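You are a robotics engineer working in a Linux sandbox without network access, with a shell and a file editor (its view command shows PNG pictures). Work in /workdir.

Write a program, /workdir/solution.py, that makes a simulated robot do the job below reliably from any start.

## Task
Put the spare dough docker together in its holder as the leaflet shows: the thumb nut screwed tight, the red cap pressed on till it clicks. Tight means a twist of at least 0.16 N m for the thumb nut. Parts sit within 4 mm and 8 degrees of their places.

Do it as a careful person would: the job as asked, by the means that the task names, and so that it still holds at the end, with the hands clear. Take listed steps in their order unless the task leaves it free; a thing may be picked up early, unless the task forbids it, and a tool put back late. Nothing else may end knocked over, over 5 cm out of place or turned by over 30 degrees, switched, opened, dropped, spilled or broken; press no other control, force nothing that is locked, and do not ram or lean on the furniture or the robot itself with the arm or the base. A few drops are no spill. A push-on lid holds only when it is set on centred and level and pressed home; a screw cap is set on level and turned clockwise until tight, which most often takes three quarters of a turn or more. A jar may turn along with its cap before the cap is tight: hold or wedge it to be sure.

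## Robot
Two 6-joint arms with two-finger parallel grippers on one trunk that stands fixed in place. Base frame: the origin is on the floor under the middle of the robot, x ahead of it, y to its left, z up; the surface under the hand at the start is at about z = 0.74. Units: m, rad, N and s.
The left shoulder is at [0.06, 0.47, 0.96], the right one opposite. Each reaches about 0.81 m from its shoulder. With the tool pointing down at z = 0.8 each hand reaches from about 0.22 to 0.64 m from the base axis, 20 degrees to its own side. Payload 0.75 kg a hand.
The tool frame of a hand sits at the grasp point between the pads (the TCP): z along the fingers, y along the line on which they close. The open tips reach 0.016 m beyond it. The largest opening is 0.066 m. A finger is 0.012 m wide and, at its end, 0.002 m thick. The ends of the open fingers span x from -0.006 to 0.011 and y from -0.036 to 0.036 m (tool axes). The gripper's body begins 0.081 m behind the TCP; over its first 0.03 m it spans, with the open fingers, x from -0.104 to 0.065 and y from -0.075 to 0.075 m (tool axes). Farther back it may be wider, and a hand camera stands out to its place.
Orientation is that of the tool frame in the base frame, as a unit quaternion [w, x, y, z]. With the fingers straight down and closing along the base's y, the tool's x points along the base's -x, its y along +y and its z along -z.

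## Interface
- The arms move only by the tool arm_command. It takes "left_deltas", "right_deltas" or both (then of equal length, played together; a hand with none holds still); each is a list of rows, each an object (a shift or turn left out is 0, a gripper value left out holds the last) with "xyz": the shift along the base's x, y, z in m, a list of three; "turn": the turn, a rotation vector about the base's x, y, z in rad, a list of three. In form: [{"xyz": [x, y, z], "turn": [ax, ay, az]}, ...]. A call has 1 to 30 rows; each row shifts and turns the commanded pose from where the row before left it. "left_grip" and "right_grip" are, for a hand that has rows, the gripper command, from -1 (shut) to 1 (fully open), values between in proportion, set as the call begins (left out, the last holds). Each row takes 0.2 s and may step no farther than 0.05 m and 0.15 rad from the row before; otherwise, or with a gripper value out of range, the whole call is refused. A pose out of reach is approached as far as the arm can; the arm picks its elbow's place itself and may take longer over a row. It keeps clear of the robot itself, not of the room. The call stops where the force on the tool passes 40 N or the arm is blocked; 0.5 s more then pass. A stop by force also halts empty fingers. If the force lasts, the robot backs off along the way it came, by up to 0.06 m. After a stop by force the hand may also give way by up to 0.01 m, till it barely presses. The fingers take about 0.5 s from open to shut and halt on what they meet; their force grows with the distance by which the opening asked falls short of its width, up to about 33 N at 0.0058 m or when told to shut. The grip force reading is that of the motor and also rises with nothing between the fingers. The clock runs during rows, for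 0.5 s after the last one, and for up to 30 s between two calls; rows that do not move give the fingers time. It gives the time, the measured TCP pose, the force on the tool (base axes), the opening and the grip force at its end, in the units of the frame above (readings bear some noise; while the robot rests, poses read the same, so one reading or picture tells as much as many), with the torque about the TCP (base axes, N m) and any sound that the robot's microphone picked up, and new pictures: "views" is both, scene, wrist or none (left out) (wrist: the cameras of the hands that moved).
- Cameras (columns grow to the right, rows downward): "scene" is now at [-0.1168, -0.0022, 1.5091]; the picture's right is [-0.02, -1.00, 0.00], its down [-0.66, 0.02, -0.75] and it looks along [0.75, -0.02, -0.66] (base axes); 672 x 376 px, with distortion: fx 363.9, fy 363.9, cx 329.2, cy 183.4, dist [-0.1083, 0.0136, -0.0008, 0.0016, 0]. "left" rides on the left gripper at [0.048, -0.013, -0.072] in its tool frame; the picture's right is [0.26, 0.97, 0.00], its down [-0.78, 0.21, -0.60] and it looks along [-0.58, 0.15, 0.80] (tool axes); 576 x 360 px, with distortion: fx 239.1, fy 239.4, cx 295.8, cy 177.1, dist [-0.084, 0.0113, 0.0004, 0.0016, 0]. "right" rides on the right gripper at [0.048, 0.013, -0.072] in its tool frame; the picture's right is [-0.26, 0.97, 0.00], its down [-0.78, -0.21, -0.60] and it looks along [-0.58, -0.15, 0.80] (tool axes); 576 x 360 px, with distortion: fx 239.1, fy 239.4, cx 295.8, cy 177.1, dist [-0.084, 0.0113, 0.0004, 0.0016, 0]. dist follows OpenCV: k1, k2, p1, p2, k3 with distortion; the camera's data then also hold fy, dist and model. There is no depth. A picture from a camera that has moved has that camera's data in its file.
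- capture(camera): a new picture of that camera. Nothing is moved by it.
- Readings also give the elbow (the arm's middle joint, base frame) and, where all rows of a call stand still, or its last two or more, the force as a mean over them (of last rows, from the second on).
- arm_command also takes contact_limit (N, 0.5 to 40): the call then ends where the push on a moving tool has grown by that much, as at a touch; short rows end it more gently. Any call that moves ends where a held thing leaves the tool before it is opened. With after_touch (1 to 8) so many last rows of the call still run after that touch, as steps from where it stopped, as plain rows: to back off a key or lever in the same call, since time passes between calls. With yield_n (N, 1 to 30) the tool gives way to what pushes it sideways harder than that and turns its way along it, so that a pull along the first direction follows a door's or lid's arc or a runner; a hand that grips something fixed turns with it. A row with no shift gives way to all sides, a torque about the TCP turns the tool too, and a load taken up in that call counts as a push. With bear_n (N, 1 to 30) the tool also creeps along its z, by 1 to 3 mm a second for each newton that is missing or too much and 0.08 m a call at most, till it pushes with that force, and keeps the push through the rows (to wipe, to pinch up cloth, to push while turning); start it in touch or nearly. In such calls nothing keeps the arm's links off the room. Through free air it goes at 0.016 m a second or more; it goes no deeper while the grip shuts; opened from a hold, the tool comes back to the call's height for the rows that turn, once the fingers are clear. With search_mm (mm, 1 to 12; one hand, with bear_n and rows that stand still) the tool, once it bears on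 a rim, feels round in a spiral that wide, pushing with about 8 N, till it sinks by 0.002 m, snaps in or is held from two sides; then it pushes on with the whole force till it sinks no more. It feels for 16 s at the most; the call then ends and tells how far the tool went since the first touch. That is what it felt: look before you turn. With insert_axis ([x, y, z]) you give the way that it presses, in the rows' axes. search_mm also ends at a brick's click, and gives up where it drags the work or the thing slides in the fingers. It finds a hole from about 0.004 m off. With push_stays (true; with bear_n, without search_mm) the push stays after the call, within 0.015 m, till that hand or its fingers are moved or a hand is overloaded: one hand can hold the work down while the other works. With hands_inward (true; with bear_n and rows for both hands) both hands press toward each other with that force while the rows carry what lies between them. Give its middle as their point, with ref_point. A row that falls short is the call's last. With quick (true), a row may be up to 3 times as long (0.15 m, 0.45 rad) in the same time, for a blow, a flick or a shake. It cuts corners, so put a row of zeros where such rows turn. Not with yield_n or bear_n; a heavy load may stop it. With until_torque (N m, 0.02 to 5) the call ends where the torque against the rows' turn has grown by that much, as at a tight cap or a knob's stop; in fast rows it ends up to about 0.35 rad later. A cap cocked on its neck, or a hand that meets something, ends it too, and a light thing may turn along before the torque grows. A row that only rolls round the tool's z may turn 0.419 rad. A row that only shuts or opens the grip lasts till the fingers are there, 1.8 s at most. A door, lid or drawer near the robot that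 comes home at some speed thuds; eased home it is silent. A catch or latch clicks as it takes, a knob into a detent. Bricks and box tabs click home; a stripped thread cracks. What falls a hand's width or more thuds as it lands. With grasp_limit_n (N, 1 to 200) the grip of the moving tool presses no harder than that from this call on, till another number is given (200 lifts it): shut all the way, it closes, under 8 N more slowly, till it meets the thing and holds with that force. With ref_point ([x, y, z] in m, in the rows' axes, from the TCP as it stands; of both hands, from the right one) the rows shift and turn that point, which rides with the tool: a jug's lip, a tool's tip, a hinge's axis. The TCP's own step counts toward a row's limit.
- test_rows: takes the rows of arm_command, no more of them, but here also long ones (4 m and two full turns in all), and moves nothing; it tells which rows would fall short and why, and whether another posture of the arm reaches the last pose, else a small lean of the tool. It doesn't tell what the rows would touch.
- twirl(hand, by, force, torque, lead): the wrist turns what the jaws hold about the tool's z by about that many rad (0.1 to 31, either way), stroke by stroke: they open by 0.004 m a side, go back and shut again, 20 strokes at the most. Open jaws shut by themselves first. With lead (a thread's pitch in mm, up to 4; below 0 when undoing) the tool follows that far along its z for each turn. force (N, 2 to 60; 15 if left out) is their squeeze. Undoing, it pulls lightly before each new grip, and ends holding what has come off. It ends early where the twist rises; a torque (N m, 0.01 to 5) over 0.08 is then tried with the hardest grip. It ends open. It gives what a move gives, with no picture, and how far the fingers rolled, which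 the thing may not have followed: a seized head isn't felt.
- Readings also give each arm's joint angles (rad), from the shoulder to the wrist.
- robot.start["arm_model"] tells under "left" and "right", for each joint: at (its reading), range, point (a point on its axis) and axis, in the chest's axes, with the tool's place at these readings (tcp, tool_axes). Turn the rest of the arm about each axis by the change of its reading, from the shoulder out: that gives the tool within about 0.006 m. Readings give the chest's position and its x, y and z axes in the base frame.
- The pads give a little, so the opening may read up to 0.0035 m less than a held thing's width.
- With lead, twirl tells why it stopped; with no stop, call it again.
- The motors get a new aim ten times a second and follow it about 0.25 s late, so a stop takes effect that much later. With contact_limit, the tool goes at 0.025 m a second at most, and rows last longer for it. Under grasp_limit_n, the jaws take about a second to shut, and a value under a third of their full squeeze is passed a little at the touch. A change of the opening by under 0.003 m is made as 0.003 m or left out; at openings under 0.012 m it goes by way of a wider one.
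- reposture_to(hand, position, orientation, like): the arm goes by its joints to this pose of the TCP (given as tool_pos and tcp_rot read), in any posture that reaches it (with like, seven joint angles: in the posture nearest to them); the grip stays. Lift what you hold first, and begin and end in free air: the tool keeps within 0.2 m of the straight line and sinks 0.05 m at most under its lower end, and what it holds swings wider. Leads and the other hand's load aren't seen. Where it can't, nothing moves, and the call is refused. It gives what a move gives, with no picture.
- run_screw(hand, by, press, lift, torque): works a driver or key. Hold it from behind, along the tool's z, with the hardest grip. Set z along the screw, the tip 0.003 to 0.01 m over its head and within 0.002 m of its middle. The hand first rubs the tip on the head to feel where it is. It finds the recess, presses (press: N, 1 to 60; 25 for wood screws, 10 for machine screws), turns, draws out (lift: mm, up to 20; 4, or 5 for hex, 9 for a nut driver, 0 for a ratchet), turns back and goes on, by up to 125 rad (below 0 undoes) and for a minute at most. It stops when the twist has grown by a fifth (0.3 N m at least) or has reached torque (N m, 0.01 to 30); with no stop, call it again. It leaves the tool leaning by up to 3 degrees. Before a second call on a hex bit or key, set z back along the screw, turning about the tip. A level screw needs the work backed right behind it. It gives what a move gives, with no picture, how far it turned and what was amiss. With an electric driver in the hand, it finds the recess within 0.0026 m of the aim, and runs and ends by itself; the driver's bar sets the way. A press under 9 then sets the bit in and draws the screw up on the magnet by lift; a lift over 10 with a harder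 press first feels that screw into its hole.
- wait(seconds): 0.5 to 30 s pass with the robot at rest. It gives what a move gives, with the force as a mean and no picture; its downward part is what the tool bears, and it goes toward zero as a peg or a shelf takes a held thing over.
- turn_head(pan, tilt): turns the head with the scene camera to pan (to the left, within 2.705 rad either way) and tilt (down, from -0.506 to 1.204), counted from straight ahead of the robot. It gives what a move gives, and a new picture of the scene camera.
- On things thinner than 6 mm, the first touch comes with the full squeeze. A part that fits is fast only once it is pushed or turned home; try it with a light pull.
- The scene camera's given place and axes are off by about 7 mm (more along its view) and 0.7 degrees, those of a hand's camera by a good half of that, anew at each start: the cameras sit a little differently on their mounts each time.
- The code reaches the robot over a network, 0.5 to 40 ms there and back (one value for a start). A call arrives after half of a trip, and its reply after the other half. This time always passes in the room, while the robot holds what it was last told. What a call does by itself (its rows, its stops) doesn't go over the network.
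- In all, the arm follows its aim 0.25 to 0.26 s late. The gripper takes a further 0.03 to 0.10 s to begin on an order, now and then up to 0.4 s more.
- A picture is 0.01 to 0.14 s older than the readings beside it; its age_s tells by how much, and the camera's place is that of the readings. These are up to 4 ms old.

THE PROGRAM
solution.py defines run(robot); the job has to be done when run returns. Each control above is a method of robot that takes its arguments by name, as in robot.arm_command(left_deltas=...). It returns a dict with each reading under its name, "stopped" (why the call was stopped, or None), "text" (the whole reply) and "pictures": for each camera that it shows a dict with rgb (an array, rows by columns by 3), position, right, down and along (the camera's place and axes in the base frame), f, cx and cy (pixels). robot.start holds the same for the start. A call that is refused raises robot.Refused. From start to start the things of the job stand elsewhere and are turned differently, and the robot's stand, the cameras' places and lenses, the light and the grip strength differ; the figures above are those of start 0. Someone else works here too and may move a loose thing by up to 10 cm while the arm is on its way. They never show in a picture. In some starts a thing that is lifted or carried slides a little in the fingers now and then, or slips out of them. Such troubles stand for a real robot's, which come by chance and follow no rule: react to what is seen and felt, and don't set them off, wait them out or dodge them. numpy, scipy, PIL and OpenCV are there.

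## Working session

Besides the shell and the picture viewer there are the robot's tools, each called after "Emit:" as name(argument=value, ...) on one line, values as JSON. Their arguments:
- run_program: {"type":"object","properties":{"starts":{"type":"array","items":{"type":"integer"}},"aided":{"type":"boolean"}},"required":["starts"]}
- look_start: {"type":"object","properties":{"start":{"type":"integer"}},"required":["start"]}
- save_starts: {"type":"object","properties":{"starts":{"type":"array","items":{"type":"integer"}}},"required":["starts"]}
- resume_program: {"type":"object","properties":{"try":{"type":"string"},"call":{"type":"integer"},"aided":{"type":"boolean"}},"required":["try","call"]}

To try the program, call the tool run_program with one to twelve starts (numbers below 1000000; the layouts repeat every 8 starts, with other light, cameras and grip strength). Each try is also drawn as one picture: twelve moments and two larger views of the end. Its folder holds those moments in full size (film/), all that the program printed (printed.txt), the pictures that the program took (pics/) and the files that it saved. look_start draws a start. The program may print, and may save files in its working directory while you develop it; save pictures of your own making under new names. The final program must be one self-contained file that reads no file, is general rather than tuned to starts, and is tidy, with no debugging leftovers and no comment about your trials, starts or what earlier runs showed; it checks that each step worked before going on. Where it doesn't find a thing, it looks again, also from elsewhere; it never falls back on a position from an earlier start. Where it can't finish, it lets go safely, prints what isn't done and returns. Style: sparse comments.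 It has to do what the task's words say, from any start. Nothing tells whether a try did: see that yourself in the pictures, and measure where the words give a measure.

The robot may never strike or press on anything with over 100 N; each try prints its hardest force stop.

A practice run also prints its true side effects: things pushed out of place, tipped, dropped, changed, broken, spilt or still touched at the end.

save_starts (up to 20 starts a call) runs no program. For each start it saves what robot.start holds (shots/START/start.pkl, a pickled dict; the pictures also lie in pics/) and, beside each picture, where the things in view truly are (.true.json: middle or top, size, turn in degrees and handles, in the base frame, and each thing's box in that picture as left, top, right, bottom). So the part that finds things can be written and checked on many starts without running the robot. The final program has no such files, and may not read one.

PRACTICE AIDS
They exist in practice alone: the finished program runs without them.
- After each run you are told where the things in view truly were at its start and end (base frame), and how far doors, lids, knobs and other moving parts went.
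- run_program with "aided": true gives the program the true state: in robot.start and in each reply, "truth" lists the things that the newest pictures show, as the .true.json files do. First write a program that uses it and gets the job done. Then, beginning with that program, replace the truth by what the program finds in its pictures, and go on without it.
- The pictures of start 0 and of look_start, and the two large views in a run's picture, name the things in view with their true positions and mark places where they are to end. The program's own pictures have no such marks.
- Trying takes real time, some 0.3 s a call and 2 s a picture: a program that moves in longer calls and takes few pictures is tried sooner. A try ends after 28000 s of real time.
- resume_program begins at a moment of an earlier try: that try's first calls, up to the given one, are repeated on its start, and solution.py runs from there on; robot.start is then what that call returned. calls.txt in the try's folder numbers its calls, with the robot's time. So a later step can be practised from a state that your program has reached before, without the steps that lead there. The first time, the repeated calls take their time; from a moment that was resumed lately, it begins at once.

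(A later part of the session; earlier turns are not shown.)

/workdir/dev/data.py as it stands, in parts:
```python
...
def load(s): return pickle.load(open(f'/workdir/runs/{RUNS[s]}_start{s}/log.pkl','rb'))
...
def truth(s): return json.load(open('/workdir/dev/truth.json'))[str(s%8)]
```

```bash
cd /workdir && cat src/00_head.py src/10_chain.py src/20_view.py
```

```text
"""Assembles the dough docker: bush, wheels and spacers, bush, thumb nut, cap."""
from collections import namedtuple

import cv2
import numpy as np
from scipy.ndimage import map_coordinates
from scipy.optimize import least_squares
from scipy.spatial.transform import Rotation

deg = np.radians
norm = np.linalg.norm
UP = np.array([0., 0., 1.])
TABLE = 0.74

Shape = namedtuple('Shape', 'radius height wall bore extent')
SHAPES = {
    'bush': Shape(.008, .009, .009, .0045, .008),
    'wheel': Shape(.018, .010, .010, .0045, .028),
    'spacer': Shape(.011, .009, .009, .0045, .011),
    'nut': Shape(.015, .012, .012, .004, .015),
    'cap': Shape(.008, .016, .013, 0., .008),
}
ORDER = ['bush'] + ['wheel', 'spacer'] * 5 + ['wheel', 'bush', 'nut', 'cap']


class Trouble(Exception):
    pass


def unit(v):
    return np.asarray(v, float) / max(norm(v), 1e-12)


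def turn(v):
    return cv2.Rodrigues(np.asarray(v, float))[0]


def rotvec(R):
    return Rotation.from_matrix(R).as_rotvec()


def heading(angle):
    return np.array([np.cos(angle), np.sin(angle), 0.])


def bearing(v):
    return np.arctan2(v[1], v[0])


def wrap(angle, period=2 * np.pi):
    return (angle + period / 2) % period - period / 2


def attitude(azimuth, tilt):
    """Tool axes with the fingers leaning by tilt from straight down toward azimuth."""
    return turn(azimuth * UP) @ turn([0, -tilt, 0]) @ np.diag([-1., 1., -1.])


class Chain:
    """Kinematics of one arm, with the calibration of its joints and its camera."""
    JOINTS = [0, 1, 3, 4, 5, 6]

    def __init__(self, start, side):
        model = {k: np.array(v) for k, v in start['arm_model'][side].items()
                 if k in ('at', 'range', 'point', 'axis', 'tcp', 'tool_axes')}
        chest = np.array(start['chest position'])
        self.side = side
        self.at, self.limits = model['at'][self.JOINTS], model['range'][self.JOINTS]
        self.points = model['point'][self.JOINTS] + chest
        self.axes = np.array([unit(a) for a in model['axis'][self.JOINTS]])
        self.tcp = model['tcp'] + chest
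        self.tool = Rotation.from_matrix(model['tool_axes'].T).as_matrix()
        self.shoulder = np.r_[self.points[0, :2], self.points[1, 2]]
        self.errors = np.zeros(12)  # joint zeros, camera turn, camera shift

    def forward(self, q):
        """Tool place, tool axes and Jacobian."""
        R, t, axes, points = np.eye(3), np.zeros(3), [], []
        for axis, point, angle in zip(self.axes, self.points, q - self.at):
            axes.append(R @ axis)
            points.append(R @ point + t)
            R = R @ turn(axis * angle)
            t = points[-1] - R @ point
        p, axes = R @ self.tcp + t, np.array(axes)
        return p, R @ self.tool, np.vstack([np.cross(axes, p - np.array(points)).T, axes.T])

    def true(self, q):
        return self.forward(q + self.errors[:6])

    def inverse(self, p, R, q):
        """Joint readings that truly put the tool at this pose, or None."""
        scale = np.array([1, 1, 1, .2, .2, .2])
        for _ in range(60):
            place, axes, J = self.true(q)
            miss, J = np.r_[p - place, rotvec(R @ axes.T)] * scale, J * scale[:, None]
            if norm(miss) < 3e-5:
                break
            step = J.T @ np.linalg.solve(J @ J.T + 1e-5 * np.eye(6), miss)
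            q = np.clip(q + step / max(1, abs(step).max() / .3), *self.limits.T)
        return q if norm(miss) < 1e-3 else None

    def read_pose(self, reply):
        w, x, y, z = reply[self.side + '_tcp_rot']
        return np.array(reply[self.side + '_tool_pos']), Rotation.from_quat([x, y, z, w]).as_matrix()

    def read_joints(self, reply):
        """The joint readings, refined by the finer pose reading."""
        q = np.array(reply[self.side + '_joint angles'])[self.JOINTS]
        (p, R), (place, axes, J) = self.read_pose(reply), self.forward(q)
        weight = np.repeat([3, .4], 3)
        miss = np.r_[p - place, rotvec(R @ axes.T)] * weight
        return q + np.linalg.lstsq(np.vstack([J * weight[:, None], np.eye(6)]), np.r_[miss, np.zeros(6)], rcond=None)[0]


class View:
    """A picture and where its camera stood."""

    def __init__(self, picture, chain=None, reply=None):
        self.rgb = picture['rgb']
        self.focal = np.array([picture['f'], picture.get('fy', picture['f'])])
        self.centre = np.array([picture['cx'], picture['cy']])
        self.dist = np.array(picture.get('dist', np.zeros(5)), float)
        self.place = np.array(picture['position'], float)
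        self.axes = Rotation.from_matrix([picture['right'], picture['down'], picture['along']]).as_matrix().T
        self.chain = chain
        if chain:
            p, R = chain.read_pose(reply)
            self.q, self.mount = chain.read_joints(reply), (R.T @ (self.place - p), R.T @ self.axes)
            self.opening = reply[chain.side + '_grip_width']
            self.relocate()

    def relocate(self):
        if self.chain:
            errors = self.chain.errors
            self.tcp, self.tool, _ = self.chain.true(self.q)
            self.place = self.tcp + self.tool @ (self.mount[0] + errors[9:])
            self.axes = self.tool @ turn(errors[6:9]) @ self.mount[1]

    def project(self, points):
        local = (np.asarray(points) - self.place) @ self.axes
        x, y = np.moveaxis(np.clip(local[..., :2] / np.maximum(local[..., 2:], 1e-3), -1.7, 1.7), -1, 0)
        k1, k2, p1, p2, k3 = self.dist
        r = x * x + y * y
        gain = 1 + r * (k1 + r * (k2 + r * k3))
        return self.centre + self.focal * np.stack([x * gain + 2 * p1 * x * y + p2 * (r + 2 * x * x),
                                                    y * gain + 2 * p2 * x * y + p1 * (r + 2 * y * y)], -1)

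    def rays(self, pixels):
        flat = (np.reshape(pixels, (-1, 1, 2)) - self.centre) / self.focal
        flat = cv2.undistortPointsIter(flat, np.eye(3), self.dist, None, None, (3, 30, 1e-8))[:, 0]
        rays = np.c_[flat, np.ones(len(flat))] @ self.axes.T
        return rays / norm(rays, axis=1, keepdims=True)

    def on_level(self, pixels, z):
        rays = self.rays(pixels)
        return self.place + rays * (z - self.place[2]) / np.minimum(rays[:, 2:], -1e-3)

    def shows(self, pixels, margin=2):
        return ((pixels >= margin) & (pixels < np.array(self.rgb.shape[1::-1]) - margin)).all(-1)

    def sample(self, image, pixels):
        where = [pixels[..., 1], pixels[..., 0]]
        planes = np.moveaxis(np.atleast_3d(image), 2, 0)
        return np.stack([map_coordinates(p, where, np.float32, order=1, mode='nearest') for p in planes], -1)

    def colours(self):
        """Redness, blueness and lightness of each pixel, as logarithms relative to the table's."""
        image = np.log(cv2.GaussianBlur(self.rgb.astype(np.float32), (0, 0), .7) + 6)
        tones = np.dstack([image[..., 0] - image[..., 1], image[..., 2] - image[..., 1], image[..., 1]])
        some, table = tones[::3, ::3].reshape(-1, 3), np.array([-.34, .03, 4.95])
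        for reach in (.2, .12):
            near = (norm(some[:, :2] - table[:2], axis=1) < reach) & (some[:, 2] > 4.1)
            if near.sum() > 100:
                table = np.median(some[near], 0)
        return np.moveaxis(tones - table.astype(np.float32), 2, 0)

    def masks(self):
        red, blue, light = self.colours()
        grey = (red > .18) & (red < .5) & (abs(blue + .03) < .15)
        return {
            'wheel': grey & (light > -.35),
            'nut': grey & (light < -.5),
            'spacer': (red - blue > 1.12) & (blue < -.3),
            'cap': (red > .66) & (blue > -.2),
            'bush': (blue < -.15) & (light < -.35) & (red > .1) & (red - blue < 1.12),
            'wood': (red > .35) & (red < .75) & (blue < -.2) & (red - blue < 1.2) & (light > -.45),
            'table': np.hypot(red, blue) < .17,
        }


def outline(kind, centre, axis, eye):
    """Points and tangents along the edges of a part that can be seen from eye."""
    shape = SHAPES[kind]
    sight = eye - centre
    axis = axis if kind == 'cap' or sight @ axis > -.002 else -axis
    front = unit(sight - axis * (sight @ axis))
    side = np.cross(axis, front)
    limb = np.arccos(min(shape.radius / max(sight @ front, 1e-6), .9))
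    foot, top = -shape.height / 2, shape.wall - shape.height / 2
    arcs = [(shape.radius, foot, np.linspace(-limb, limb, 22)[1:-1])]
    if shape.bore:
        arcs += [(shape.radius, top, deg(np.arange(5, 360, 10))), (shape.bore, top, deg(np.arange(9, 360, 18)))]
    else:
        arcs += [(shape.radius, top, np.linspace(-limb, limb, 14)[1:-1])]
    points, tangents = [], []
    for radius, level, angles in arcs:
        cos, sin = np.cos(angles)[:, None], np.sin(angles)[:, None]
        points.append(centre + axis * level + radius * (cos * front + sin * side))
        tangents.append(cos * side - sin * front)
    if kind != 'wheel':
        levels = np.linspace(foot, top, 8 if shape.bore else 14)[1:-1, None]
        for angle in (limb, -limb):
            points.append(centre + axis * levels + shape.radius * (np.cos(angle) * front + np.sin(angle) * side))
            tangents.append(np.tile(axis, (len(levels), 1)))
    return np.vstack(points), np.vstack(tangents)


def edge_profiles(view, points, tangents, reach):
    """Edge strength across each model point, for offsets of up to reach pixels."""
    pixels = view.project(points)
    along = view.project(points + 1e-4 * tangents) - pixels
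    normals = along[:, ::-1] * [1, -1] / np.maximum(norm(along, axis=1, keepdims=True), 1e-9)
    offsets = np.arange(-reach - .75, reach + .76, .25)
    spots = pixels[:, None] + offsets[:, None] * normals[:, None]
    tones = sum(view.sample(view.rgb, spots + k * normals[:, None, ::-1] * [1, -1]) for k in (-.6, .6)) / 2
    strength = norm(tones[:, 6:] - tones[:, :-6], axis=2) * view.shows(pixels)[:, None]
    return pixels, normals, offsets[3:-3], strength, tones.mean((1, 2))


def fit_edges(views, model, start, spread, reaches=(3, 2, 1.2, .8, .8)):
    """Pulls model(x, view) onto the pictures' edges. Gives x and the share of its points that lie on one."""
    start, spread = np.array(start, float), np.array(spread, float)
    x = start.copy()
    for reach in reaches:
        rows, misses, hits = [np.eye(len(x))], [(start - x) / spread], []
        for view in views:
            pixels, normals, offsets, strength, level = edge_profiles(view, *model(x, view), 2 * reach)
            left, mid, right = strength[:, :-2], strength[:, 1:-1], strength[:, 2:]
            merit = mid * (mid >= left) * (mid > right) * np.exp(-.5 * (offsets[1:-1] / reach) ** 2)
            best = np.arange(len(merit)), merit.argmax(1)
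            bend = np.maximum(2 * mid[best] - left[best] - right[best], 1e-6)
            miss = offsets[1:-1][best[1]] + np.clip((right[best] - left[best]) / bend, -1, 1) / 8
            contrast = mid[best] * (merit[best] > 0) / (level + 25)
            weight = np.clip(contrast / .25, 0, 1) / (1 + (miss / (.6 * reach)) ** 2) ** .5 / .8
            slopes = [((view.project(model(x + d, view)[0]) - pixels) * normals).sum(1) * 100
                      for d in np.diag(spread) / 100]
            rows.append(np.array(slopes).T * weight[:, None])
            misses.append(miss * weight)
            hits.append((contrast > .1) & (abs(miss) < .8))
        x = x + spread * np.linalg.lstsq(np.vstack(rows), np.concatenate(misses), rcond=None)[0]
    return x, np.concatenate(hits).mean()


def fit_lying(views, kind, guess, level=TABLE, slack=(.01, .01, 1e-5)):
    """Centre of a part that lies flat near guess, and how well it fits."""
    start = np.r_[guess[:2], level + SHAPES[kind].height / 2]
    return fit_edges(views, lambda x, view: outline(kind, x, UP, view.place), start, slack)


Blob = namedtuple('Blob', 'kind pixel place')


def find_blobs(view):
    """Patches of a part's colour and size with table around them."""
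    masks, found = view.masks(), []
    for kind, shape in SHAPES.items():
        mask = cv2.morphologyEx(masks[kind].astype(np.uint8), cv2.MORPH_CLOSE, np.ones((3, 3), np.uint8))
        _, labels, stats, _ = cv2.connectedComponentsWithStats(mask)
        for label, (x, y, w, h, area) in enumerate(stats):
            if label == 0 or not 8 <= area < 20000 or not view.shows(np.array([[x, y], [x + w, y + h]]), 3).all():
                continue
            hull = cv2.convexHull(cv2.findNonZero((labels[y:y + h, x:x + w] == label).astype(np.uint8)) + [x, y])
            moments = cv2.moments(hull)
            if moments['m00'] < 3:
                continue
            pixel = np.array([moments['m10'], moments['m01']]) / moments['m00']
            place = view.on_level(pixel, TABLE + shape.height / 2)[0]
            if not (.15 < place[0] < 1 and abs(place[1]) < .75 and unit(view.place - place)[2] > .25):
                continue
            ring = np.array([heading(a) for a in deg(np.arange(0, 360, 15))])
            body = np.vstack([ring * shape.radius + UP * z * shape.height for z in (-.5, .4)] + [ring * shape.extent * .9])
            model = cv2.convexHull(view.project(place + body).astype(np.float32))
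            size = (moments['m00'] + cv2.arcLength(hull, True) / 2) / cv2.contourArea(model)
            length = cv2.minEnclosingCircle(hull)[1] / cv2.minEnclosingCircle(model)[1]
            around = pixel + (model[:, 0] - pixel) * (1.3 + 3 / cv2.minEnclosingCircle(model)[1])
            if .4 < size < 1.7 and length < 1.4 and view.sample(masks['table'], around).mean() > .45:
                found.append(Blob(kind, pixel, place))
    return found
```

```bash
cd /workdir && cat dev/lib.py dev/data.py dev/arm2.py dev/w6.py
```

```text
import glob,sys,time
sys.path.insert(0,'/workdir/dev')
exec(''.join(open(f).read() for f in sorted(glob.glob('/workdir/src/*.py'))))
import data
from PIL import Image
np.set_printoptions(precision=2,suppress=True,linewidth=190)
def views_of(L):
    ch={h:Chain(L[0][2],h) for h in ('left','right')}
    V=[]
    for i,h,r in data.shots(L):
        v=View(r['pictures'][h],ch.get(h),r); v.i=i; v.h=h; V.append(v)
    return ch,V
def tile(v,ctr,pts=(),w=90,hh=70,s=4,gam=.7,text=''):
    u=v.project(ctr); x0,y0=int(u[0])-w//2,int(u[1])-hh//2
    im=np.array(Image.fromarray((255*(v.rgb/255.)**gam).astype('uint8')).crop((x0,y0,x0+w,y0+hh)).resize((w*s,hh*s),Image.BICUBIC))
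    if len(pts):
        for P in (v.project(pts)-[x0,y0]+.5)*s-.5: cv2.circle(im,(int(round(P[0])),int(round(P[1]))),1,(255,0,255),-1)
    im=np.ascontiguousarray(im[::-1,::-1]) if v.chain else im
    cv2.putText(im,text,(2,12),0,.45,(255,255,0),1)
    return im
def sheet(T,c=5,f='/tmp/m.png'):
    T=list(T)+[np.zeros_like(T[0])]*(-len(T)%c)
    Image.fromarray(np.vstack([np.hstack(T[i:i+c]) for i in range(0,len(T),c)])).save(f)
import pickle,json,numpy as np
RUNS={16:'013',20:'013',22:'013',17:'014',18:'014',19:'014',21:'014',23:'014'}
SHORT={'brass bush':'bush','spiked wheel':'wheel','wheel spacer':'spacer','thumb nut':'nut','axle cap':'cap','docker frame':'frame'}
def load(s): return pickle.load(open(f'/workdir/runs/{RUNS[s]}_start{s}/log.pkl','rb'))
def shots(L):
    for i,(n,k,r) in enumerate(L):
        if n=='capture': yield i,k['camera'],r
        elif n=='turn_head': yield i,'scene',r
def truth(s): return json.load(open('/workdir/dev/truth.json'))[str(s%8)]
IDX=[0,1,3,4,5,6]
CAL={'left':np.r_[D([1.07,.09,-.26,-3.04,-.13,-1.21]),D([-0.17,-0.14,0.02]),np.array([7.3,-2.7,-5.9])/1e3],'right':np.r_[D([.37,-.25,.24,-.21,-1.13,4.4]),D([0.31,-0.04,0.02]),np.array([-4.4,2.6,11.])/1e3]}
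CORNER=np.array([.010,0,.016])
UP=np.array([0,0,1.])
class Arm:
    def __init__(s,bot,h):
        s.bot=bot; s.h=h; st=bot.robot.start
        if 'arm_model' not in st: st=pickle.load(open('/workdir/shots/8/start.pkl','rb'))
        s.sg=-1 if h=='left' else 1
        m=st['arm_model'][h]; chest=np.array(st['chest position'])
        s.at=np.array(m['at'])[IDX]; s.rng=np.array(m['range'])[IDX]
        s.pt=np.array(m['point'])[IDX]+chest; s.ax=np.array(m['axis'])[IDX]; s.ax/=np.linalg.norm(s.ax,axis=1,keepdims=True)
        s.p0=np.array(m['tcp'])+chest; s.R0=Rot.from_matrix(np.array(m['tool_axes']).T).as_matrix()
        s.off=CAL[h][:6]
        s.sync()
    def sync(s): s.cp,s.cR=s.pose; s.qc=s.q
    def fk(s,q,jac=False):
        R=np.eye(3); t=np.zeros(3); A=[];P=[]
        for a,p,d in zip(s.ax,s.pt,np.asarray(q)-s.at):
            A.append(R@a); P.append(R@p+t)
            Rj=rv(a*d); t=t+R@(p-Rj@p); R=R@Rj
        p=R@s.p0+t; Rt=R@s.R0
        if not jac: return p,Rt
        A=np.array(A);P=np.array(P)
        return p,Rt,np.vstack([np.cross(A,p-P).T,A.T])
    def ik(s,p,R,q):
        q=np.array(q,float)
        for i in range(100):
            a,B,J=s.fk(q,True)
            e=np.r_[p-a,0.2*log(R@B.T)]; J=J*np.array([1,1,1,.2,.2,.2])[:,None]
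            if np.linalg.norm(e)<1e-5: break
            dq=J.T@np.linalg.solve(J@J.T+1e-5*np.eye(6),e)
            q=np.clip(q+dq/max(1,np.abs(dq).max()/0.3),s.rng[:,0],s.rng[:,1])
        return q,np.linalg.norm(e)
    def aim(s,P,tilt,at=CORNER,yaw=0,R=None,seed=None):
        az=radial(s.h,P)
        if R is None: R=ori(az+yaw,tilt)
        q,e=s.ik(P-R@at,R,[az*s.sg,.5,1.4,0,.3,0] if seed is None else seed+s.off)
        assert e<1e-3,(P,e)
        return q-s.off
    @property
    def pose(s): return pose(s.bot.r,s.h)
    def true(s,at=CORNER):
        p,R=s.fk(s.q+s.off); return p+R@at
    @property
    def R(s): return s.fk(s.q+s.off)[1]
    @property
    def q(s):
        q=np.array(s.bot.r[s.h+'_joint angles'])[IDX]
        p,R=s.pose; a,B,J=s.fk(q,True)
        W=np.array([1/1e-4]*3+[1/8e-4]*3)
        A=np.vstack([J*W[:,None],np.eye(6)/3e-4]); b=np.r_[np.r_[p-a,log(R@B.T)]*W,np.zeros(6)]
        return q+np.linalg.lstsq(A,b,rcond=None)[0]
    def lags(s,q):
        r=np.linalg.norm(s.fk(q)[0][:2]-SH[s.h][:2])
        return np.array([[2.5,10+45*r,14,3,7,3],[-2.5,4,-3,-3,-3,-3]])*1e-3
    def send(s,qs,pad=1,step=.025,**k):
        rws=[]
        for q in qs:
            p,R=s.fk(q); n=int(np.ceil(max(np.linalg.norm(p-s.cp)/step,np.abs(q-s.qc).max()/.08,1e-9)))
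            for f in np.arange(1,n+1)/n:
                p,R=s.fk(s.qc+(q-s.qc)*f)
                dp=(p-s.cp).round(4); dr=D(np.degrees(log(R@s.cR.T)).round(2))
                rws.append({'xyz':dp.tolist(),'turn':dr.tolist()}); s.cp,s.cR=s.cp+dp,rv(dr)@s.cR
            s.qc=q
        if 'grip' in k: k[s.h+'_grip']=k.pop('grip')
        rws+=[{}]*pad
        for i in range(0,len(rws),30):
            r=s.bot.call('arm_command',**{s.h+'_deltas':rws[i:i+30]},**k)
            if 'now the measured' in r['text']: s.sync(); break
        return r
    def posture(s,q):
        p,R=s.fk(q)
        r=s.bot.call('reposture_to',hand=s.h,position=list(map(float,p)),orientation=quat(R),like=[float(x) for x in np.insert(q,2,0)])
        s.cp,s.cR,s.qc=p,R,q
        return r
    def lead(s,qt,q,boost=0):
        d=qt-q; L=s.lags(qt)
        return np.where(np.abs(d)>2e-4,qt-np.where(d>0,L[1],L[0])+boost*np.sign(d),q-L.mean(0))
    def go(s,qs,**k):
        q=s.q; out=[]
        for qt in qs: out.append(s.lead(qt,q)); q=qt
        return s.send(out,**k)
    def trim(s,P,at,tol,n=8,**k):
        """tol: radial, sideways, vertical"""
        boost=np.zeros(6)
        for i in range(n+1):
            q=s.q; p,R,J=s.fk(q+s.off,True); X=p+R@at
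            B=rv([0,0,radial(s.h,X)]).T; e=B@(P-X)
            bad=np.abs(e)>tol
            if s.bot.verbose: print('     trim',i,(e*1e3).round(1),((q-s.qc)*1e3).round(0))
            if not bad.any() or i==n: return e
            J=B@(J[:3]+np.cross(J[3:].T,R@at).T)
            js=[j for j,f in zip((4,0,1),bad) if f]
            d=np.zeros(6); d[js]=np.linalg.solve(J[bad][:,js],e[bad])
            s.send([s.lead(q+d,q,boost)],**k)
            moved=(s.q-q)*np.sign(d)
            boost=np.where((d!=0)&(moved<np.abs(d)/3),boost+np.array([.7,3,2,1,2,1])*1e-3,0)
    def sink(s,dz,at,**k):
        q=s.q; r=np.linalg.norm((s.true(at)-SH[s.h])[:2]); d=np.zeros(6); d[1]=dz/r
        return s.send([s.lead(q+d,q)],**k)
    def grip(s,w,**k): return s.send([],pad=3,grip=float(np.clip(w/.033-1,-1,1)),**k)
    def show(s,msg='',at=CORNER,ref=0):
        r=s.bot.r; h=s.h
        print(f"{msg} #{len(s.bot.LOG)-1} true {((s.true(at)-ref)*1e3).round(1)} e {((s.q-s.qc)*1e3).round(0)} F={r[h+'_contact_force']} T={r[h+'_ft_torque']} w={r[h+'_grip_width']} gf={r[h+'_grip_force']}")
class Bot:
    def __init__(s,robot):
        s.robot=robot; s.r=robot.start; s.LOG=[('start',{},s.r)]; s.verbose=True
        s.arm={h:Arm(s,h) for h in ('left','right')}
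    def call(s,name,**k):
        r=getattr(s.robot,name)(**k)
        if name=='capture': r={**s.r,**r}
        else: r={'truth':s.r.get('truth'),**r}
        s.r=r; s.LOG.append((name,k,r)); s.dump()
        ex=[l for l in extra(r) if not l.startswith('pictures')]
        if ex and name!='capture' or r['stopped']: print('   !',len(s.LOG)-1,name,ex,r['stopped'])
        return r
    def dump(s): pass
    def look(s,h): return s.call('capture',camera=h)['pictures'][h]
    def save(s): pickle.dump(s.LOG,open('log.pkl','wb'))
    def truth(s,name,near):
        T=[t for t in s.r['truth'] if t['name']==name]
        if T: return min(T,key=lambda t:np.linalg.norm(np.array(t['centre'])-near))
    def tell(s,name,near):
        t=s.truth(name,near); print('   truth',t and (name,t['centre'],'yaw',t['yaw'],'tilt',t['tilt'])); return t
def run(robot):
    b=Bot(robot)
    try: work(b)
    finally: b.save()
VIEWS=[(.30,.30,.98,0,15,1),(.30,.08,.98,0,15,1),(.45,.14,.98,0,20,1),(.50,.40,.98,-80,20,1),(.46,.16,1.0,-60,25,0),(.38,.02,1.0,-50,30,0),(.36,.22,1.08,-30,5,1),(.42,.36,.86,-35,30,1),(.33,.2,.86,10,30,1)]
def work(b):
    b.verbose=False
    for a in b.arm.values(): a.off=np.zeros(6); a.posture(home(a))
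    b.call('turn_head',pan=0,tilt=.85); T=b.r['truth']
    c=b.r['pictures']['scene']; im=c['rgb'].astype(float); m=((im[...,0]>2.3*im[...,1])&(im[...,0]>110)).astype('uint8')
    n,lab,st,ce=cv2.connectedComponentsWithStats(m); y=onz(c,ce[1+st[1:,4].argmax()],.84)[0,1]
    tip=np.array([.535,.03 if y>-.02 else -.07,.924])
    for a in b.arm.values():
        s=1 if a.h=='left' else -1
        for x,y,z,az,tilt,g in VIEWS:
            try: q=a.aim(np.array([x,y*s,z]),0,np.zeros(3),R=ori(D(az*s),D(tilt)))
            except AssertionError: print('no',x,y,z); continue
            a.go([q],grip=g*1.4-.4,step=.04); b.look(a.h)
        P=[np.r_[t['centre'][:2],.74] for t in T if ('spiked' in t['name'])==(s>0) and 'frame' not in t['name'] and 'leaf' not in t['name'] and abs(t['centre'][1]-tip[1])>.14]
        for p in P[::3]:
            try:
                u=np.r_[(p-SH[a.h])[:2],0]; u/=np.linalg.norm(u)
                a.go([a.aim(p+.12*UP,TILT),a.aim(p+.06*UP-.03*u,D(28))],grip=.3); b.look(a.h); a.go([a.aim(p+.04*UP,TILT)]); b.look(a.h); a.go([a.aim(p+.12*UP,TILT)])
            except AssertionError: print('no',p)
        a.go([home(a)],step=.04)
        for dz,t,back in ((.06,20,.10),(.045,32,.05),(.03,49,0),(.012,49,0)):
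            u=np.r_[(tip-SH[a.h])[:2],0]; u/=np.linalg.norm(u)
            try: a.go([a.aim(tip+dz*UP-back*u,D(t))],grip=1); b.look(a.h)
            except AssertionError: print('no',t)
        a.go([a.aim(tip+.07*UP-.04*u,TILT),home(a)],step=.04)
```

```bash
cd /workdir && cat dev/base.py dev/geo.py dev/w1.py dev/w1lib.py dev/w4.py dev/w5.py; cat /tmp/t.py
```

```text
import numpy as np, cv2, json, pickle, time
from scipy.spatial.transform import Rotation as Rot
np.set_printoptions(precision=4,suppress=True,linewidth=170)
def rv(v): return Rot.from_rotvec(v).as_matrix()
def log(R): return Rot.from_matrix(R).as_rotvec()
DOWN=np.diag([-1.,1,-1])
def ori(az,tilt,roll=0): return rv([0,0,az])@rv([0,-tilt,0])@DOWN@rv([0,0,roll])
def rot(q): return Rot.from_quat([q[1],q[2],q[3],q[0]]).as_matrix()
def quat(R):
    q=Rot.from_matrix(R).as_quat(); return [float(q[3]),float(q[0]),float(q[1]),float(q[2])]
def pose(r,h): return np.array(r[h+'_tool_pos']), rot(r[h+'_tcp_rot'])
SH={'left':np.array([.06,.47,.96]),'right':np.array([.06,-.47,.96])}
def radial(h,p): d=np.array(p)-SH[h]; return np.arctan2(d[1],d[0])
def rows(p0,R0,p1,R1,step=0.04,turn=0.13,pad=0):
    dp=np.array(p1)-p0; dr=log(R1@R0.T)
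    n=max(1,int(np.ceil(max(np.linalg.norm(dp)/step,np.linalg.norm(dr)/turn))))
    return [{'xyz':(dp/n).tolist(),'turn':(dr/n).tolist()}]*n+[{}]*pad
def brief(r,h):
    p,R=pose(r,h)
    return f"t={r['clock']:.1f} {h} p={p} q={np.degrees(np.array(r[h+'_joint angles'])[[0,1,3,4,5,6]]).round(1)} F={r[h+'_contact_force']} T={r[h+'_ft_torque']} w={r[h+'_grip_width']} gf={r[h+'_grip_force']} st={r['stopped']}"
def extra(r):
    import re
    return [l for l in r['text'].split('\n') if not re.match(r'(clock|left_|right_|chest|head|left joints|right joints)',l)]
D=np.radians
import numpy as np, cv2, json
from scipy.spatial.transform import Rotation as Rot
def cam_R(c): return np.array([c['right'],c['down'],c['along']],float)
def K(c): return np.array([[c['f'],0,c['cx']],[0,c.get('fy',c['f']),c['cy']],[0,0,1.]])
def rays(c,uv):
    uv=np.asarray(uv,float).reshape(-1,1,2)
    n=cv2.undistortPointsIter(uv,K(c),np.array(c['dist'],float),None,None,(3,50,1e-9)).reshape(-1,2)
    d=np.c_[n,np.ones(len(n))]@cam_R(c)
    return d/np.linalg.norm(d,axis=1,keepdims=True)
def onz(c,uv,z):
    d=rays(c,uv); p=np.array(c['position'])
    return p+d*((z-p[2])/d[:,2])[:,None]
def proj(c,P):
    P=np.asarray(P,float).reshape(-1,3)
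    q=(P-np.array(c['position']))@cam_R(c).T
    return cv2.projectPoints(q,np.zeros(3),np.zeros(3),K(c),np.array(c['dist'],float))[0].reshape(-1,2)
TILT=D(49)
H={'brass bush':.009,'spiked wheel':.01,'wheel spacer':.009,'thumb nut':.012,'axle cap':.016}
W={'brass bush':.016,'spiked wheel':.036,'wheel spacer':.022,'thumb nut':.03,'axle cap':.016}
TIP=np.array([.535,-.07,.924])
def home(a): return a.aim(np.array([.42,.40*(1 if a.h=='left' else -1),.99]),TILT)
def pick(b,a,name,xy):
    P=np.r_[xy,.74]; wheel='spiked' in name
    a.go([a.aim(np.r_[xy,.97],TILT),a.aim(P+.06*UP,TILT)],grip=float((W[name]+(.008 if wheel else .014))/.033-1)); b.look(a.h)
    t=b.tell(name,P); P[:2]=t['centre'][:2]; yaw=0
    if wheel: yaw=(D(t['yaw']+15)-radial(a.h,P)+D(15))%D(30)-D(15); print('yaw',np.degrees(yaw))
    q=a.aim(P+.02*UP,TILT,yaw=yaw); print('q',np.degrees(q).round(1))
    a.go([q]); a.show('above',ref=P)
    q=a.aim(P+.013*UP,TILT,yaw=yaw,seed=q); a.go([q]); a.show('above',ref=P)
    z=.0045 if wheel else .0
    a.trim(P+(z+.008)*UP+.003*np.r_[np.cos(radial(a.h,P)),np.sin(radial(a.h,P)),0],CORNER,[.0012,.001,.004])
    for i in range(4):
        dz=a.true()[2]-.74-z
        if dz<.0007: break
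        a.sink(dz+.001*i,CORNER); a.show('sink',ref=P)
    b.look(a.h)
    a.grip(0); a.show('shut',ref=P); b.look(a.h); t=b.tell(name,P)
    G=a.true(); R=a.R; c=np.array(t['centre']) if t else P+.005*UP
    at=CORNER+R.T@(c-G); at[1]=0; ax=R.T@UP; print('in hand',at*1e3,ax)
    a.go([a.aim(P+.06*UP,TILT,yaw=yaw,seed=q),a.aim(np.r_[xy,.97],TILT)]); a.show('up')
    return at,ax
def level(a,P,ax,yaw=0):
    R=ori(radial(a.h,P)+yaw,TILT); return rv(np.cross(R@ax,UP))@R
def over(b,a,name,at,ax,yaw=0):
    h=H[name]; R=level(a,TIP,ax,yaw); base=TIP+h/2*UP
    a.go([a.aim(base+.04*UP,0,at,R=R)]); a.show('over',at,base)
    a.go([a.aim(base+.012*UP,0,at,R=R)]); a.show('over',at,base)
    a.trim(base+.006*UP,at,[.0005,.0005,.003],n=12); b.look(a.h); b.tell(name,TIP); print('tilt',np.degrees(np.arccos((a.R@ax)[2])))
    return R,base
def place(b,a,name,at,ax,seat):
    h=H[name]; R,base=over(b,a,name,at,ax)
    for i in range(6):
        a.sink(.004,at); a.show('sink',at,base)
        if a.true(at)[2]<base[2]-.01: break
    b.look(a.h); b.tell(name,TIP)
    if a.true(at)[2]>base[2]-.008: raise SystemExit
    zend=seat+h/2+.002
    while a.true(at)[2]>zend+.003:
        z0=a.true(at)[2]; z=max(zend,z0-.025)
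        a.go([a.aim(np.r_[TIP[:2],zz],0,at,R=R) for zz in np.linspace(z0,z,4)[1:]],step=.008); a.show('down',at,np.r_[TIP[:2],seat+h/2])
        if a.true(at)[2]>z0-.001: break
    b.look(a.h); b.tell(name,TIP)
    a.grip(W[name]+.012); b.look(a.h); b.tell(name,np.r_[TIP[:2],seat+h/2]); b.tell('docker frame',TIP)
    leave(a)
def leave(a):
    P=a.true(); u=np.r_[P[:2]-SH[a.h][:2],0]; u/=np.linalg.norm(u)
    a.go([a.aim(P-.008*u+.012*UP,TILT),a.aim(P-.045*u+.03*UP,TILT),a.aim(np.r_[(P-.06*u)[:2],.97],TILT),home(a)])
def work(b):
    L,R=b.arm['left'],b.arm['right']
    L.posture(home(L));R.posture(home(R))
    wheels=[[.421,.05],[.421,.158],[.475,.254],[.525,.021],[.563,.134],[.6,.237]]
    sp=[[.48,-.126],[.518,-.361],[.535,-.207],[.548,-.141],[.59,-.275]]
    seq=[(R,'brass bush',[.607,-.228])]
    for i in range(6):
        seq.append((L,'spiked wheel',wheels[i]))
        if i<5: seq.append((R,'wheel spacer',sp[i]))
    seq.append((R,'brass bush',[.665,-.129]))
    seat=.7755
    for a,name,xy in seq[:6]:
        print('=====',name,xy)
        at,ax=pick(b,a,name,xy); place(b,a,name,at,ax,seat); seat+=H[name]
    b.look('scene')
TILT=D(49)
H={'brass bush':.009,'spiked wheel':.01,'wheel spacer':.009,'thumb nut':.012,'axle cap':.016}
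W={'brass bush':.016,'spiked wheel':.036,'wheel spacer':.022,'thumb nut':.03,'axle cap':.016}
TIP=np.array([.535,-.07,.924])
def home(a): return a.aim(np.array([.42,.40*(1 if a.h=='left' else -1),.99]),TILT)
def pick(b,a,name,xy):
    P=np.r_[xy,.74]; wheel='spiked' in name
    a.go([a.aim(np.r_[xy,.97],TILT),a.aim(P+.06*UP,TILT)],grip=float((W[name]+(.008 if wheel else .014))/.033-1)); b.look(a.h)
    t=b.tell(name,P); P[:2]=t['centre'][:2]; yaw=0
    if wheel: yaw=(D(t['yaw']+15)-radial(a.h,P)+D(15))%D(30)-D(15); print('yaw',np.degrees(yaw))
    q=a.aim(P+.02*UP,TILT,yaw=yaw); print('q',np.degrees(q).round(1))
    a.go([q]); a.show('above',ref=P)
    q=a.aim(P+.013*UP,TILT,yaw=yaw,seed=q); a.go([q]); a.show('above',ref=P)
    z=.005 if wheel else .0018
    a.trim(P+(z+.009)*UP+.002*np.r_[np.cos(radial(a.h,P)),np.sin(radial(a.h,P)),0],CORNER,[.0012,.001,.004])
    for i in range(4):
        dz=a.true()[2]-.74-z
        if dz<.0007: break
        a.sink(dz+.0005*i,CORNER); a.show('sink',ref=P)
    b.look(a.h)
    a.grip(0); a.show('shut',ref=P); b.look(a.h); t=b.tell(name,P)
    G=a.true(); R=a.R; c=np.array(t['centre']) if t else P+.005*UP
    at=CORNER+R.T@(c-G); at[1]=0; ax=R.T@UP; print('in hand',at*1e3,ax)
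    a.go([a.aim(P+.06*UP,TILT,yaw=yaw,seed=q),a.aim(np.r_[xy,.97],TILT)]); a.show('up')
    return at,ax
def level(a,P,ax,yaw=0):
    R=ori(radial(a.h,P)+yaw,TILT); return rv(np.cross(R@ax,UP))@R
def over(b,a,name,at,ax,yaw=0):
    h=H[name]; R=level(a,TIP,ax,yaw); base=TIP+h/2*UP
    a.go([a.aim(base+.04*UP,0,at,R=R)]); a.show('over',at,base)
    a.go([a.aim(base+.012*UP,0,at,R=R)]); a.show('over',at,base)
    a.trim(base+.006*UP,at,[.0005,.0005,.003],n=12); b.look(a.h); b.tell(name,TIP); print('tilt',np.degrees(np.arccos((a.R@ax)[2])))
    return R,base
def place(b,a,name,at,ax,seat):
    h=H[name]; R,base=over(b,a,name,at,ax)
    for i in range(6):
        a.sink(.004,at); a.show('sink',at,base)
        if a.true(at)[2]<base[2]-.01: break
    b.look(a.h); b.tell(name,TIP)
    if a.true(at)[2]>base[2]-.008: raise SystemExit
    zend=seat+h/2+.002
    while a.true(at)[2]>zend+.003:
        z0=a.true(at)[2]; z=max(zend,z0-.025)
        a.go([a.aim(np.r_[TIP[:2],zz],0,at,R=R) for zz in np.linspace(z0,z,4)[1:]],step=.008); a.show('down',at,np.r_[TIP[:2],seat+h/2])
        if a.true(at)[2]>z0-.001: break
    b.look(a.h); b.tell(name,TIP)
    a.grip(W[name]+.012); b.look(a.h); b.tell(name,np.r_[TIP[:2],seat+h/2]); b.tell('docker frame',TIP)
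    leave(a)
def leave(a):
    P=a.true(); u=np.r_[P[:2]-SH[a.h][:2],0]; u/=np.linalg.norm(u)
    a.go([a.aim(P-.008*u+.012*UP,TILT),a.aim(P-.045*u+.03*UP,TILT),a.aim(np.r_[(P-.06*u)[:2],.97],TILT),home(a)])
def work(b):
    a=b.arm['right']; b.verbose=False
    P=np.array([.45,-.25,.93]); q0=a.aim(P,TILT,yaw=D(20)); dq=np.array([.03,.08,.06,.05,.05,.05])
    rng=np.random.default_rng(0)
    def probe(msg):
        a.send([q0-dq]); a.send([q0]); q=a.q
        print(msg,((q-q0)*1e3).round(1),((a.pose[0]-a.fk(q0)[0])*1e3).round(1),(log(a.pose[1]@a.fk(q0)[1].T)*1e3).round(1))
    a.posture(q0)
    for i in range(4):
        a.posture(q0-dq); a.posture(q0); print('repost',((a.q-q0)*1e3).round(1),((a.pose[0]-a.fk(q0)[0])*1e3).round(1),b.r['clock'])
    for i in range(3): probe('plain')
    for i in range(3):
        for j in range(4): b.call('arm_command',right_deltas=[{'xyz':[.002,.002,.002]},{'xyz':[-.002,-.002,-.002]}]*15)
        probe('exact small')
    a.posture(q0)
    for i in range(3):
        for j in range(4): b.call('arm_command',right_deltas=[{'xyz':[.02,.02,.02]},{'xyz':[-.02,-.02,-.02]}]*15)
        probe('exact big')
    a.posture(q0)
    for i in range(3):
        for j in range(4): b.call('arm_command',right_deltas=[{'xyz':[.00204]*3},{'xyz':[.00204]*3},{'xyz':[-.00408]*3}]*10)
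        probe('round')
    a.posture(q0)
    for i in range(3):
        for j in range(4): b.call('arm_command',right_deltas=[{'turn':[0,0,.1004]},{'turn':[0,0,-.0502]},{'turn':[0,0,-.0502]}]*10)
        probe('turn')
    for j in (0,1,2,4):
        out=[]
        a.posture(q0-dq); a.posture(q0); qa=a.q
        for k in range(1,6):
            q=q0.copy(); q[j]+=k*.001; a.posture(q); out.append((a.q-qa)[j]*1e3)
        print('small reposture',j,np.round(out,1),((a.q-qa)*1e3).round(1),b.r['clock'])
def work(b):
    L,a=b.arm['left'],b.arm['right']
    L.posture(home(L));a.posture(home(a))
    name='axle cap'; b.verbose=False
    at,ax=pick(b,a,name,[.547,-.299])
    L.go([L.aim(TIP+[-.06,.06,.03],TILT)])
    R,base=over(b,a,name,at,ax); b.look('left')
    for i in range(4):
        a.sink(.003,at); a.show('sink',at,base)
    b.look(a.h); b.tell(name,TIP); b.tell('docker frame',TIP); b.look('left')
    for i in range(1,12):
        a.go([a.aim(base-(.006+.006*i)*UP,0,at,R=R)],pad=2); a.show(f'push {i}',at,base)
        if i%2==0: b.look('left'); b.tell(name,TIP); b.tell('docker frame',TIP)
        if 'click' in b.r['text']: break
    b.look(a.h);b.look('left'); b.tell(name,TIP)
import sys; sys.path.insert(0,'/workdir/dev')
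from lib import *
for s in data.RUNS:
    ch,V=views_of(data.load(s)); T=data.truth(s)
    t0=time.time(); B=find_blobs(V[0]); 
    E=[]; used=set(); fp=[]
    for b in B:
        d=[(norm(np.array(t['c'])-b.place),j) for j,t in enumerate(T) if t['kind']==b.kind]; d,j=min(d)
        if d<.04: E.append(b.place-T[j]['c']); used.add(j)
        else: fp.append((b.kind,b.place[:2].round(2)))
    print(s,'found',len(used),'miss',[(t['kind'],t['c']) for j,t in enumerate(T) if j not in used and t['kind']!='frame'],'fp',fp,'err',np.mean(E,0)*1e3,np.std(E,0)*1e3,round(time.time()-t0,2),[len(find_blobs(v)) for v in V[1:]])
```

```bash
cd /workdir && python3 - <<'E'
import json
T=json.load(open('dev/truth.json'))
for k in sorted(T):
    print(k, ' '.join(f"{t[0][0]}({t[1]:.2f},{t[2]:.2f})" if isinstance(t,list) else str(t) for t in T[k]) if isinstance(T[k],list) else T[k])
E
```

```text
0 {'kind': 'bush', 'c': [0.665, -0.129, 0.744], 'yaw': -69.0} {'kind': 'wheel', 'c': [0.421, 0.05, 0.745], 'yaw': -72.0} {'kind': 'spacer', 'c': [0.48, -0.126, 0.744], 'yaw': -65.0} {'kind': 'wheel', 'c': [0.421, 0.158, 0.745], 'yaw': -59.0} {'kind': 'spacer', 'c': [0.548, -0.141, 0.744], 'yaw': -106.0} {'kind': 'wheel', 'c': [0.475, 0.254, 0.745], 'yaw': -92.0} {'kind': 'spacer', 'c': [0.518, -0.361, 0.744], 'yaw': -82.0} {'kind': 'wheel', 'c': [0.525, 0.021, 0.745], 'yaw': -48.0} {'kind': 'spacer', 'c': [0.535, -0.207, 0.744], 'yaw': -79.0} {'kind': 'wheel', 'c': [0.563, 0.134, 0.745], 'yaw': -75.0} {'kind': 'spacer', 'c': [0.59, -0.275, 0.744], 'yaw': -83.0} {'kind': 'wheel', 'c': [0.6, 0.237, 0.745], 'yaw': -36.0} {'kind': 'bush', 'c': [0.607, -0.228, 0.744], 'yaw': -76.0} {'kind': 'nut', 'c': [0.356, -0.3, 0.746], 'yaw': -129.0} {'kind': 'cap', 'c': [0.547, -0.299, 0.748], 'yaw': -114.0} {'kind':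 'frame', 'c': [0.626, -0.07, 0.838], 'yaw': -90.0}
1 {'kind': 'bush', 'c': [0.647, -0.11, 0.744], 'yaw': -117.0} {'kind': 'wheel', 'c': [0.453, 0.054, 0.745], 'yaw': -116.0} {'kind': 'spacer', 'c': [0.438, -0.065, 0.744], 'yaw': -87.0} {'kind': 'wheel', 'c': [0.463, 0.176, 0.745], 'yaw': -105.0} {'kind': 'spacer', 'c': [0.381, -0.038, 0.744], 'yaw': -103.0} {'kind': 'wheel', 'c': [0.478, 0.386, 0.745], 'yaw': -43.0} {'kind': 'spacer', 'c': [0.391, -0.153, 0.744], 'yaw': -60.0} {'kind': 'wheel', 'c': [0.58, 0.123, 0.745], 'yaw': -75.0} {'kind': 'spacer', 'c': [0.5, -0.108, 0.744], 'yaw': -34.0} {'kind': 'wheel', 'c': [0.586, 0.241, 0.745], 'yaw': -38.0} {'kind': 'spacer', 'c': [0.55, -0.088, 0.744], 'yaw': -78.0} {'kind': 'wheel', 'c': [0.583, 0.391, 0.745], 'yaw': -50.0} {'kind': 'bush', 'c': [0.597, -0.043, 0.744], 'yaw': -88.0} {'kind': 'nut', 'c': [0.522, -0.32, 0.746], 'yaw': -118.0} {'kind': 'cap', 'c': [0.6, -0.242, 0.748], 'yaw': -68.0} {'kind': 'frame', 'c': [0.626, 0.03, 0.838], 'yaw': -90.0}
2 {'kind': 'bush', 'c': [0.467, 0.029, 0.744], 'yaw': -51.0} {'kind': 'wheel', 'c': [0.449, 0.152, 0.745], 'yaw': -50.0} {'kind': 'spacer', 'c': [0.54, -0.201, 0.744], 'yaw': -104.0} {'kind': 'wheel', 'c': [0.467, 0.251, 0.745], 'yaw': -53.0} {'kind': 'spacer', 'c': [0.423, -0.099, 0.744], 'yaw': -69.0} {'kind': 'wheel', 'c': [0.405, 0.363, 0.745], 'yaw': -57.0} {'kind': 'spacer', 'c': [0.529, -0.296, 0.744], 'yaw': -84.0} {'kind': 'wheel', 'c': [0.68, 0.198, 0.745], 'yaw': -61.0} {'kind': 'spacer', 'c': [0.515, -0.05, 0.744], 'yaw': -96.0} {'kind': 'wheel', 'c': [0.586, 0.199, 0.745], 'yaw': -59.0} {'kind': 'spacer', 'c': [0.444, -0.047, 0.744], 'yaw': -45.0} {'kind': 'wheel', 'c': [0.613, 0.326, 0.745], 'yaw': -20.0} {'kind': 'bush', 'c': [0.653, -0.098, 0.744], 'yaw': -82.0}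 {'kind': 'nut', 'c': [0.362, -0.185, 0.746], 'yaw': -107.0} {'kind': 'cap', 'c': [0.644, -0.313, 0.748], 'yaw': -66.0} {'kind': 'frame', 'c': [0.626, 0.03, 0.838], 'yaw': -90.0}
3 {'kind': 'bush', 'c': [0.527, -0.028, 0.744], 'yaw': -101.0} {'kind': 'wheel', 'c': [0.419, 0.128, 0.745], 'yaw': -104.0} {'kind': 'spacer', 'c': [0.583, -0.195, 0.744], 'yaw': -107.0} {'kind': 'wheel', 'c': [0.446, 0.261, 0.745], 'yaw': -94.0} {'kind': 'spacer', 'c': [0.491, -0.118, 0.744], 'yaw': -109.0} {'kind': 'wheel', 'c': [0.361, 0.282, 0.745], 'yaw': -43.0} {'kind': 'spacer', 'c': [0.397, -0.189, 0.744], 'yaw': -67.0} {'kind': 'wheel', 'c': [0.512, 0.14, 0.745], 'yaw': -77.0} {'kind': 'spacer', 'c': [0.485, -0.056, 0.744], 'yaw': -61.0} {'kind': 'wheel', 'c': [0.638, 0.197, 0.745], 'yaw': -74.0} {'kind': 'spacer', 'c': [0.426, -0.056, 0.744], 'yaw': -42.0} {'kind': 'wheel', 'c': [0.589, 0.382, 0.745], 'yaw': -47.0} {'kind': 'bush', 'c': [0.663, -0.17, 0.744], 'yaw': -100.0} {'kind': 'nut', 'c': [0.526, -0.239, 0.746], 'yaw': -93.0} {'kind': 'cap', 'c': [0.557, -0.147, 0.748], 'yaw': -86.0} {'kind': 'frame', 'c': [0.625, 0.03, 0.838], 'yaw': -90.0}
4 {'kind': 'wheel', 'c': [0.428, 0.047, 0.745], 'yaw': -95.0} {'kind': 'spacer', 'c': [0.468, -0.086, 0.744], 'yaw': -97.0} {'kind': 'wheel', 'c': [0.426, 0.132, 0.745], 'yaw': -56.0} {'kind': 'spacer', 'c': [0.467, -0.274, 0.744], 'yaw': -92.0} {'kind': 'wheel', 'c': [0.473, 0.275, 0.745], 'yaw': -71.0} {'kind': 'spacer', 'c': [0.395, -0.199, 0.744], 'yaw': -107.0} {'kind': 'wheel', 'c': [0.671, 0.095, 0.745], 'yaw': -68.0} {'kind': 'spacer', 'c': [0.517, -0.198, 0.744], 'yaw': -61.0} {'kind': 'wheel', 'c': [0.527, 0.11, 0.745], 'yaw': -42.0} {'kind': 'spacer', 'c': [0.666, -0.158, 0.744], 'yaw': -79.0} {'kind': 'wheel', 'c': [0.607, 0.237,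 0.745], 'yaw': -35.0} {'kind': 'nut', 'c': [0.577, -0.325, 0.746], 'yaw': -80.0} {'kind': 'frame', 'c': [0.626, -0.07, 0.838], 'yaw': -90.0} {'kind': 'bush', 'c': [0.607, -0.146, 0.744], 'yaw': -80.0} {'kind': 'bush', 'c': [0.578, -0.223, 0.744], 'yaw': -97.0} {'kind': 'cap', 'c': [0.687, -0.236, 0.748], 'yaw': -102.0}
5 {'kind': 'bush', 'c': [0.615, -0.198, 0.744], 'yaw': -68.0} {'kind': 'wheel', 'c': [0.4, -0.062, 0.745], 'yaw': -100.0} {'kind': 'spacer', 'c': [0.527, -0.138, 0.744], 'yaw': -114.0} {'kind': 'wheel', 'c': [0.451, 0.125, 0.745], 'yaw': -83.0} {'kind': 'spacer', 'c': [0.478, -0.183, 0.744], 'yaw': -114.0} {'kind': 'wheel', 'c': [0.393, 0.227, 0.745], 'yaw': -60.0} {'kind': 'spacer', 'c': [0.513, -0.339, 0.744], 'yaw': -69.0} {'kind': 'wheel', 'c': [0.518, 0.027, 0.745], 'yaw': -62.0} {'kind': 'spacer', 'c': [0.637, -0.269, 0.744], 'yaw': -67.0} {'kind': 'wheel', 'c': [0.545, 0.157, 0.745], 'yaw': -21.0} {'kind': 'spacer', 'c': [0.563, -0.237, 0.744], 'yaw': -75.0} {'kind': 'wheel', 'c': [0.543, 0.265, 0.745], 'yaw': -18.0} {'kind': 'bush', 'c': [0.695, -0.258, 0.744], 'yaw': -91.0} {'kind': 'nut', 'c': [0.599, -0.441, 0.746], 'yaw': -100.0} {'kind': 'cap', 'c': [0.656, -0.377, 0.748], 'yaw': -70.0} {'kind': 'frame', 'c': [0.626, -0.07, 0.838], 'yaw': -90.0}
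6 {'kind': 'bush', 'c': [0.626, -0.134, 0.744], 'yaw': -108.0} {'kind': 'wheel', 'c': [0.393, -0.028, 0.745], 'yaw': -84.0} {'kind': 'spacer', 'c': [0.418, -0.125, 0.744], 'yaw': -81.0} {'kind': 'wheel', 'c': [0.474, 0.062, 0.745], 'yaw': -70.0} {'kind': 'spacer', 'c': [0.367, -0.168, 0.744], 'yaw': -56.0} {'kind': 'wheel', 'c': [0.347, 0.133, 0.745], 'yaw': -69.0} {'kind': 'spacer', 'c': [0.471, -0.27, 0.744], 'yaw': -94.0} {'kind': 'wheel', 'c': [0.602, 0.019, 0.745], 'yaw': -53.0} {'kind': 'spacer', 'c': [0.645, -0.189, 0.744], 'yaw': -55.0} {'kind': 'wheel', 'c': [0.473, 0.157, 0.745], 'yaw': -53.0} {'kind': 'spacer', 'c': [0.494, -0.141, 0.744], 'yaw': -45.0} {'kind': 'wheel', 'c': [0.653, 0.299, 0.745], 'yaw': -42.0} {'kind': 'bush', 'c': [0.625, -0.307, 0.744], 'yaw': -85.0} {'kind': 'nut', 'c': [0.392, -0.378, 0.746], 'yaw': -122.0} {'kind': 'cap', 'c': [0.588, -0.421, 0.748], 'yaw': -94.0} {'kind': 'frame', 'c': [0.626, -0.07, 0.838], 'yaw': -90.0}
7 {'kind': 'bush', 'c': [0.599, -0.068, 0.744], 'yaw': -123.0} {'kind': 'wheel', 'c': [0.44, 0.075, 0.745], 'yaw': -119.0} {'kind': 'spacer', 'c': [0.453, -0.044, 0.744], 'yaw': -96.0} {'kind': 'wheel', 'c': [0.452, 0.182, 0.745], 'yaw': -113.0} {'kind': 'spacer', 'c': [0.423, -0.166, 0.744], 'yaw': -50.0} {'kind': 'wheel', 'c': [0.459, 0.345, 0.745], 'yaw': -30.0} {'kind': 'spacer', 'c': [0.374, -0.162, 0.744], 'yaw': -41.0} {'kind': 'wheel', 'c': [0.651, 0.118, 0.745], 'yaw': -91.0} {'kind': 'spacer', 'c': [0.537, -0.103, 0.744], 'yaw': -38.0} {'kind': 'wheel', 'c': [0.544, 0.233, 0.745], 'yaw': -44.0} {'kind': 'spacer', 'c': [0.42, -0.088, 0.744], 'yaw': -47.0} {'kind': 'wheel', 'c': [0.606, 0.373, 0.745], 'yaw': -22.0} {'kind': 'bush', 'c': [0.592, -0.197, 0.744], 'yaw': -70.0} {'kind': 'nut', 'c': [0.448, -0.279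, 0.746], 'yaw': -58.0} {'kind': 'cap', 'c': [0.545, -0.27, 0.748], 'yaw': -53.0} {'kind': 'frame', 'c': [0.626, 0.03, 0.838], 'yaw': -90.0}
```

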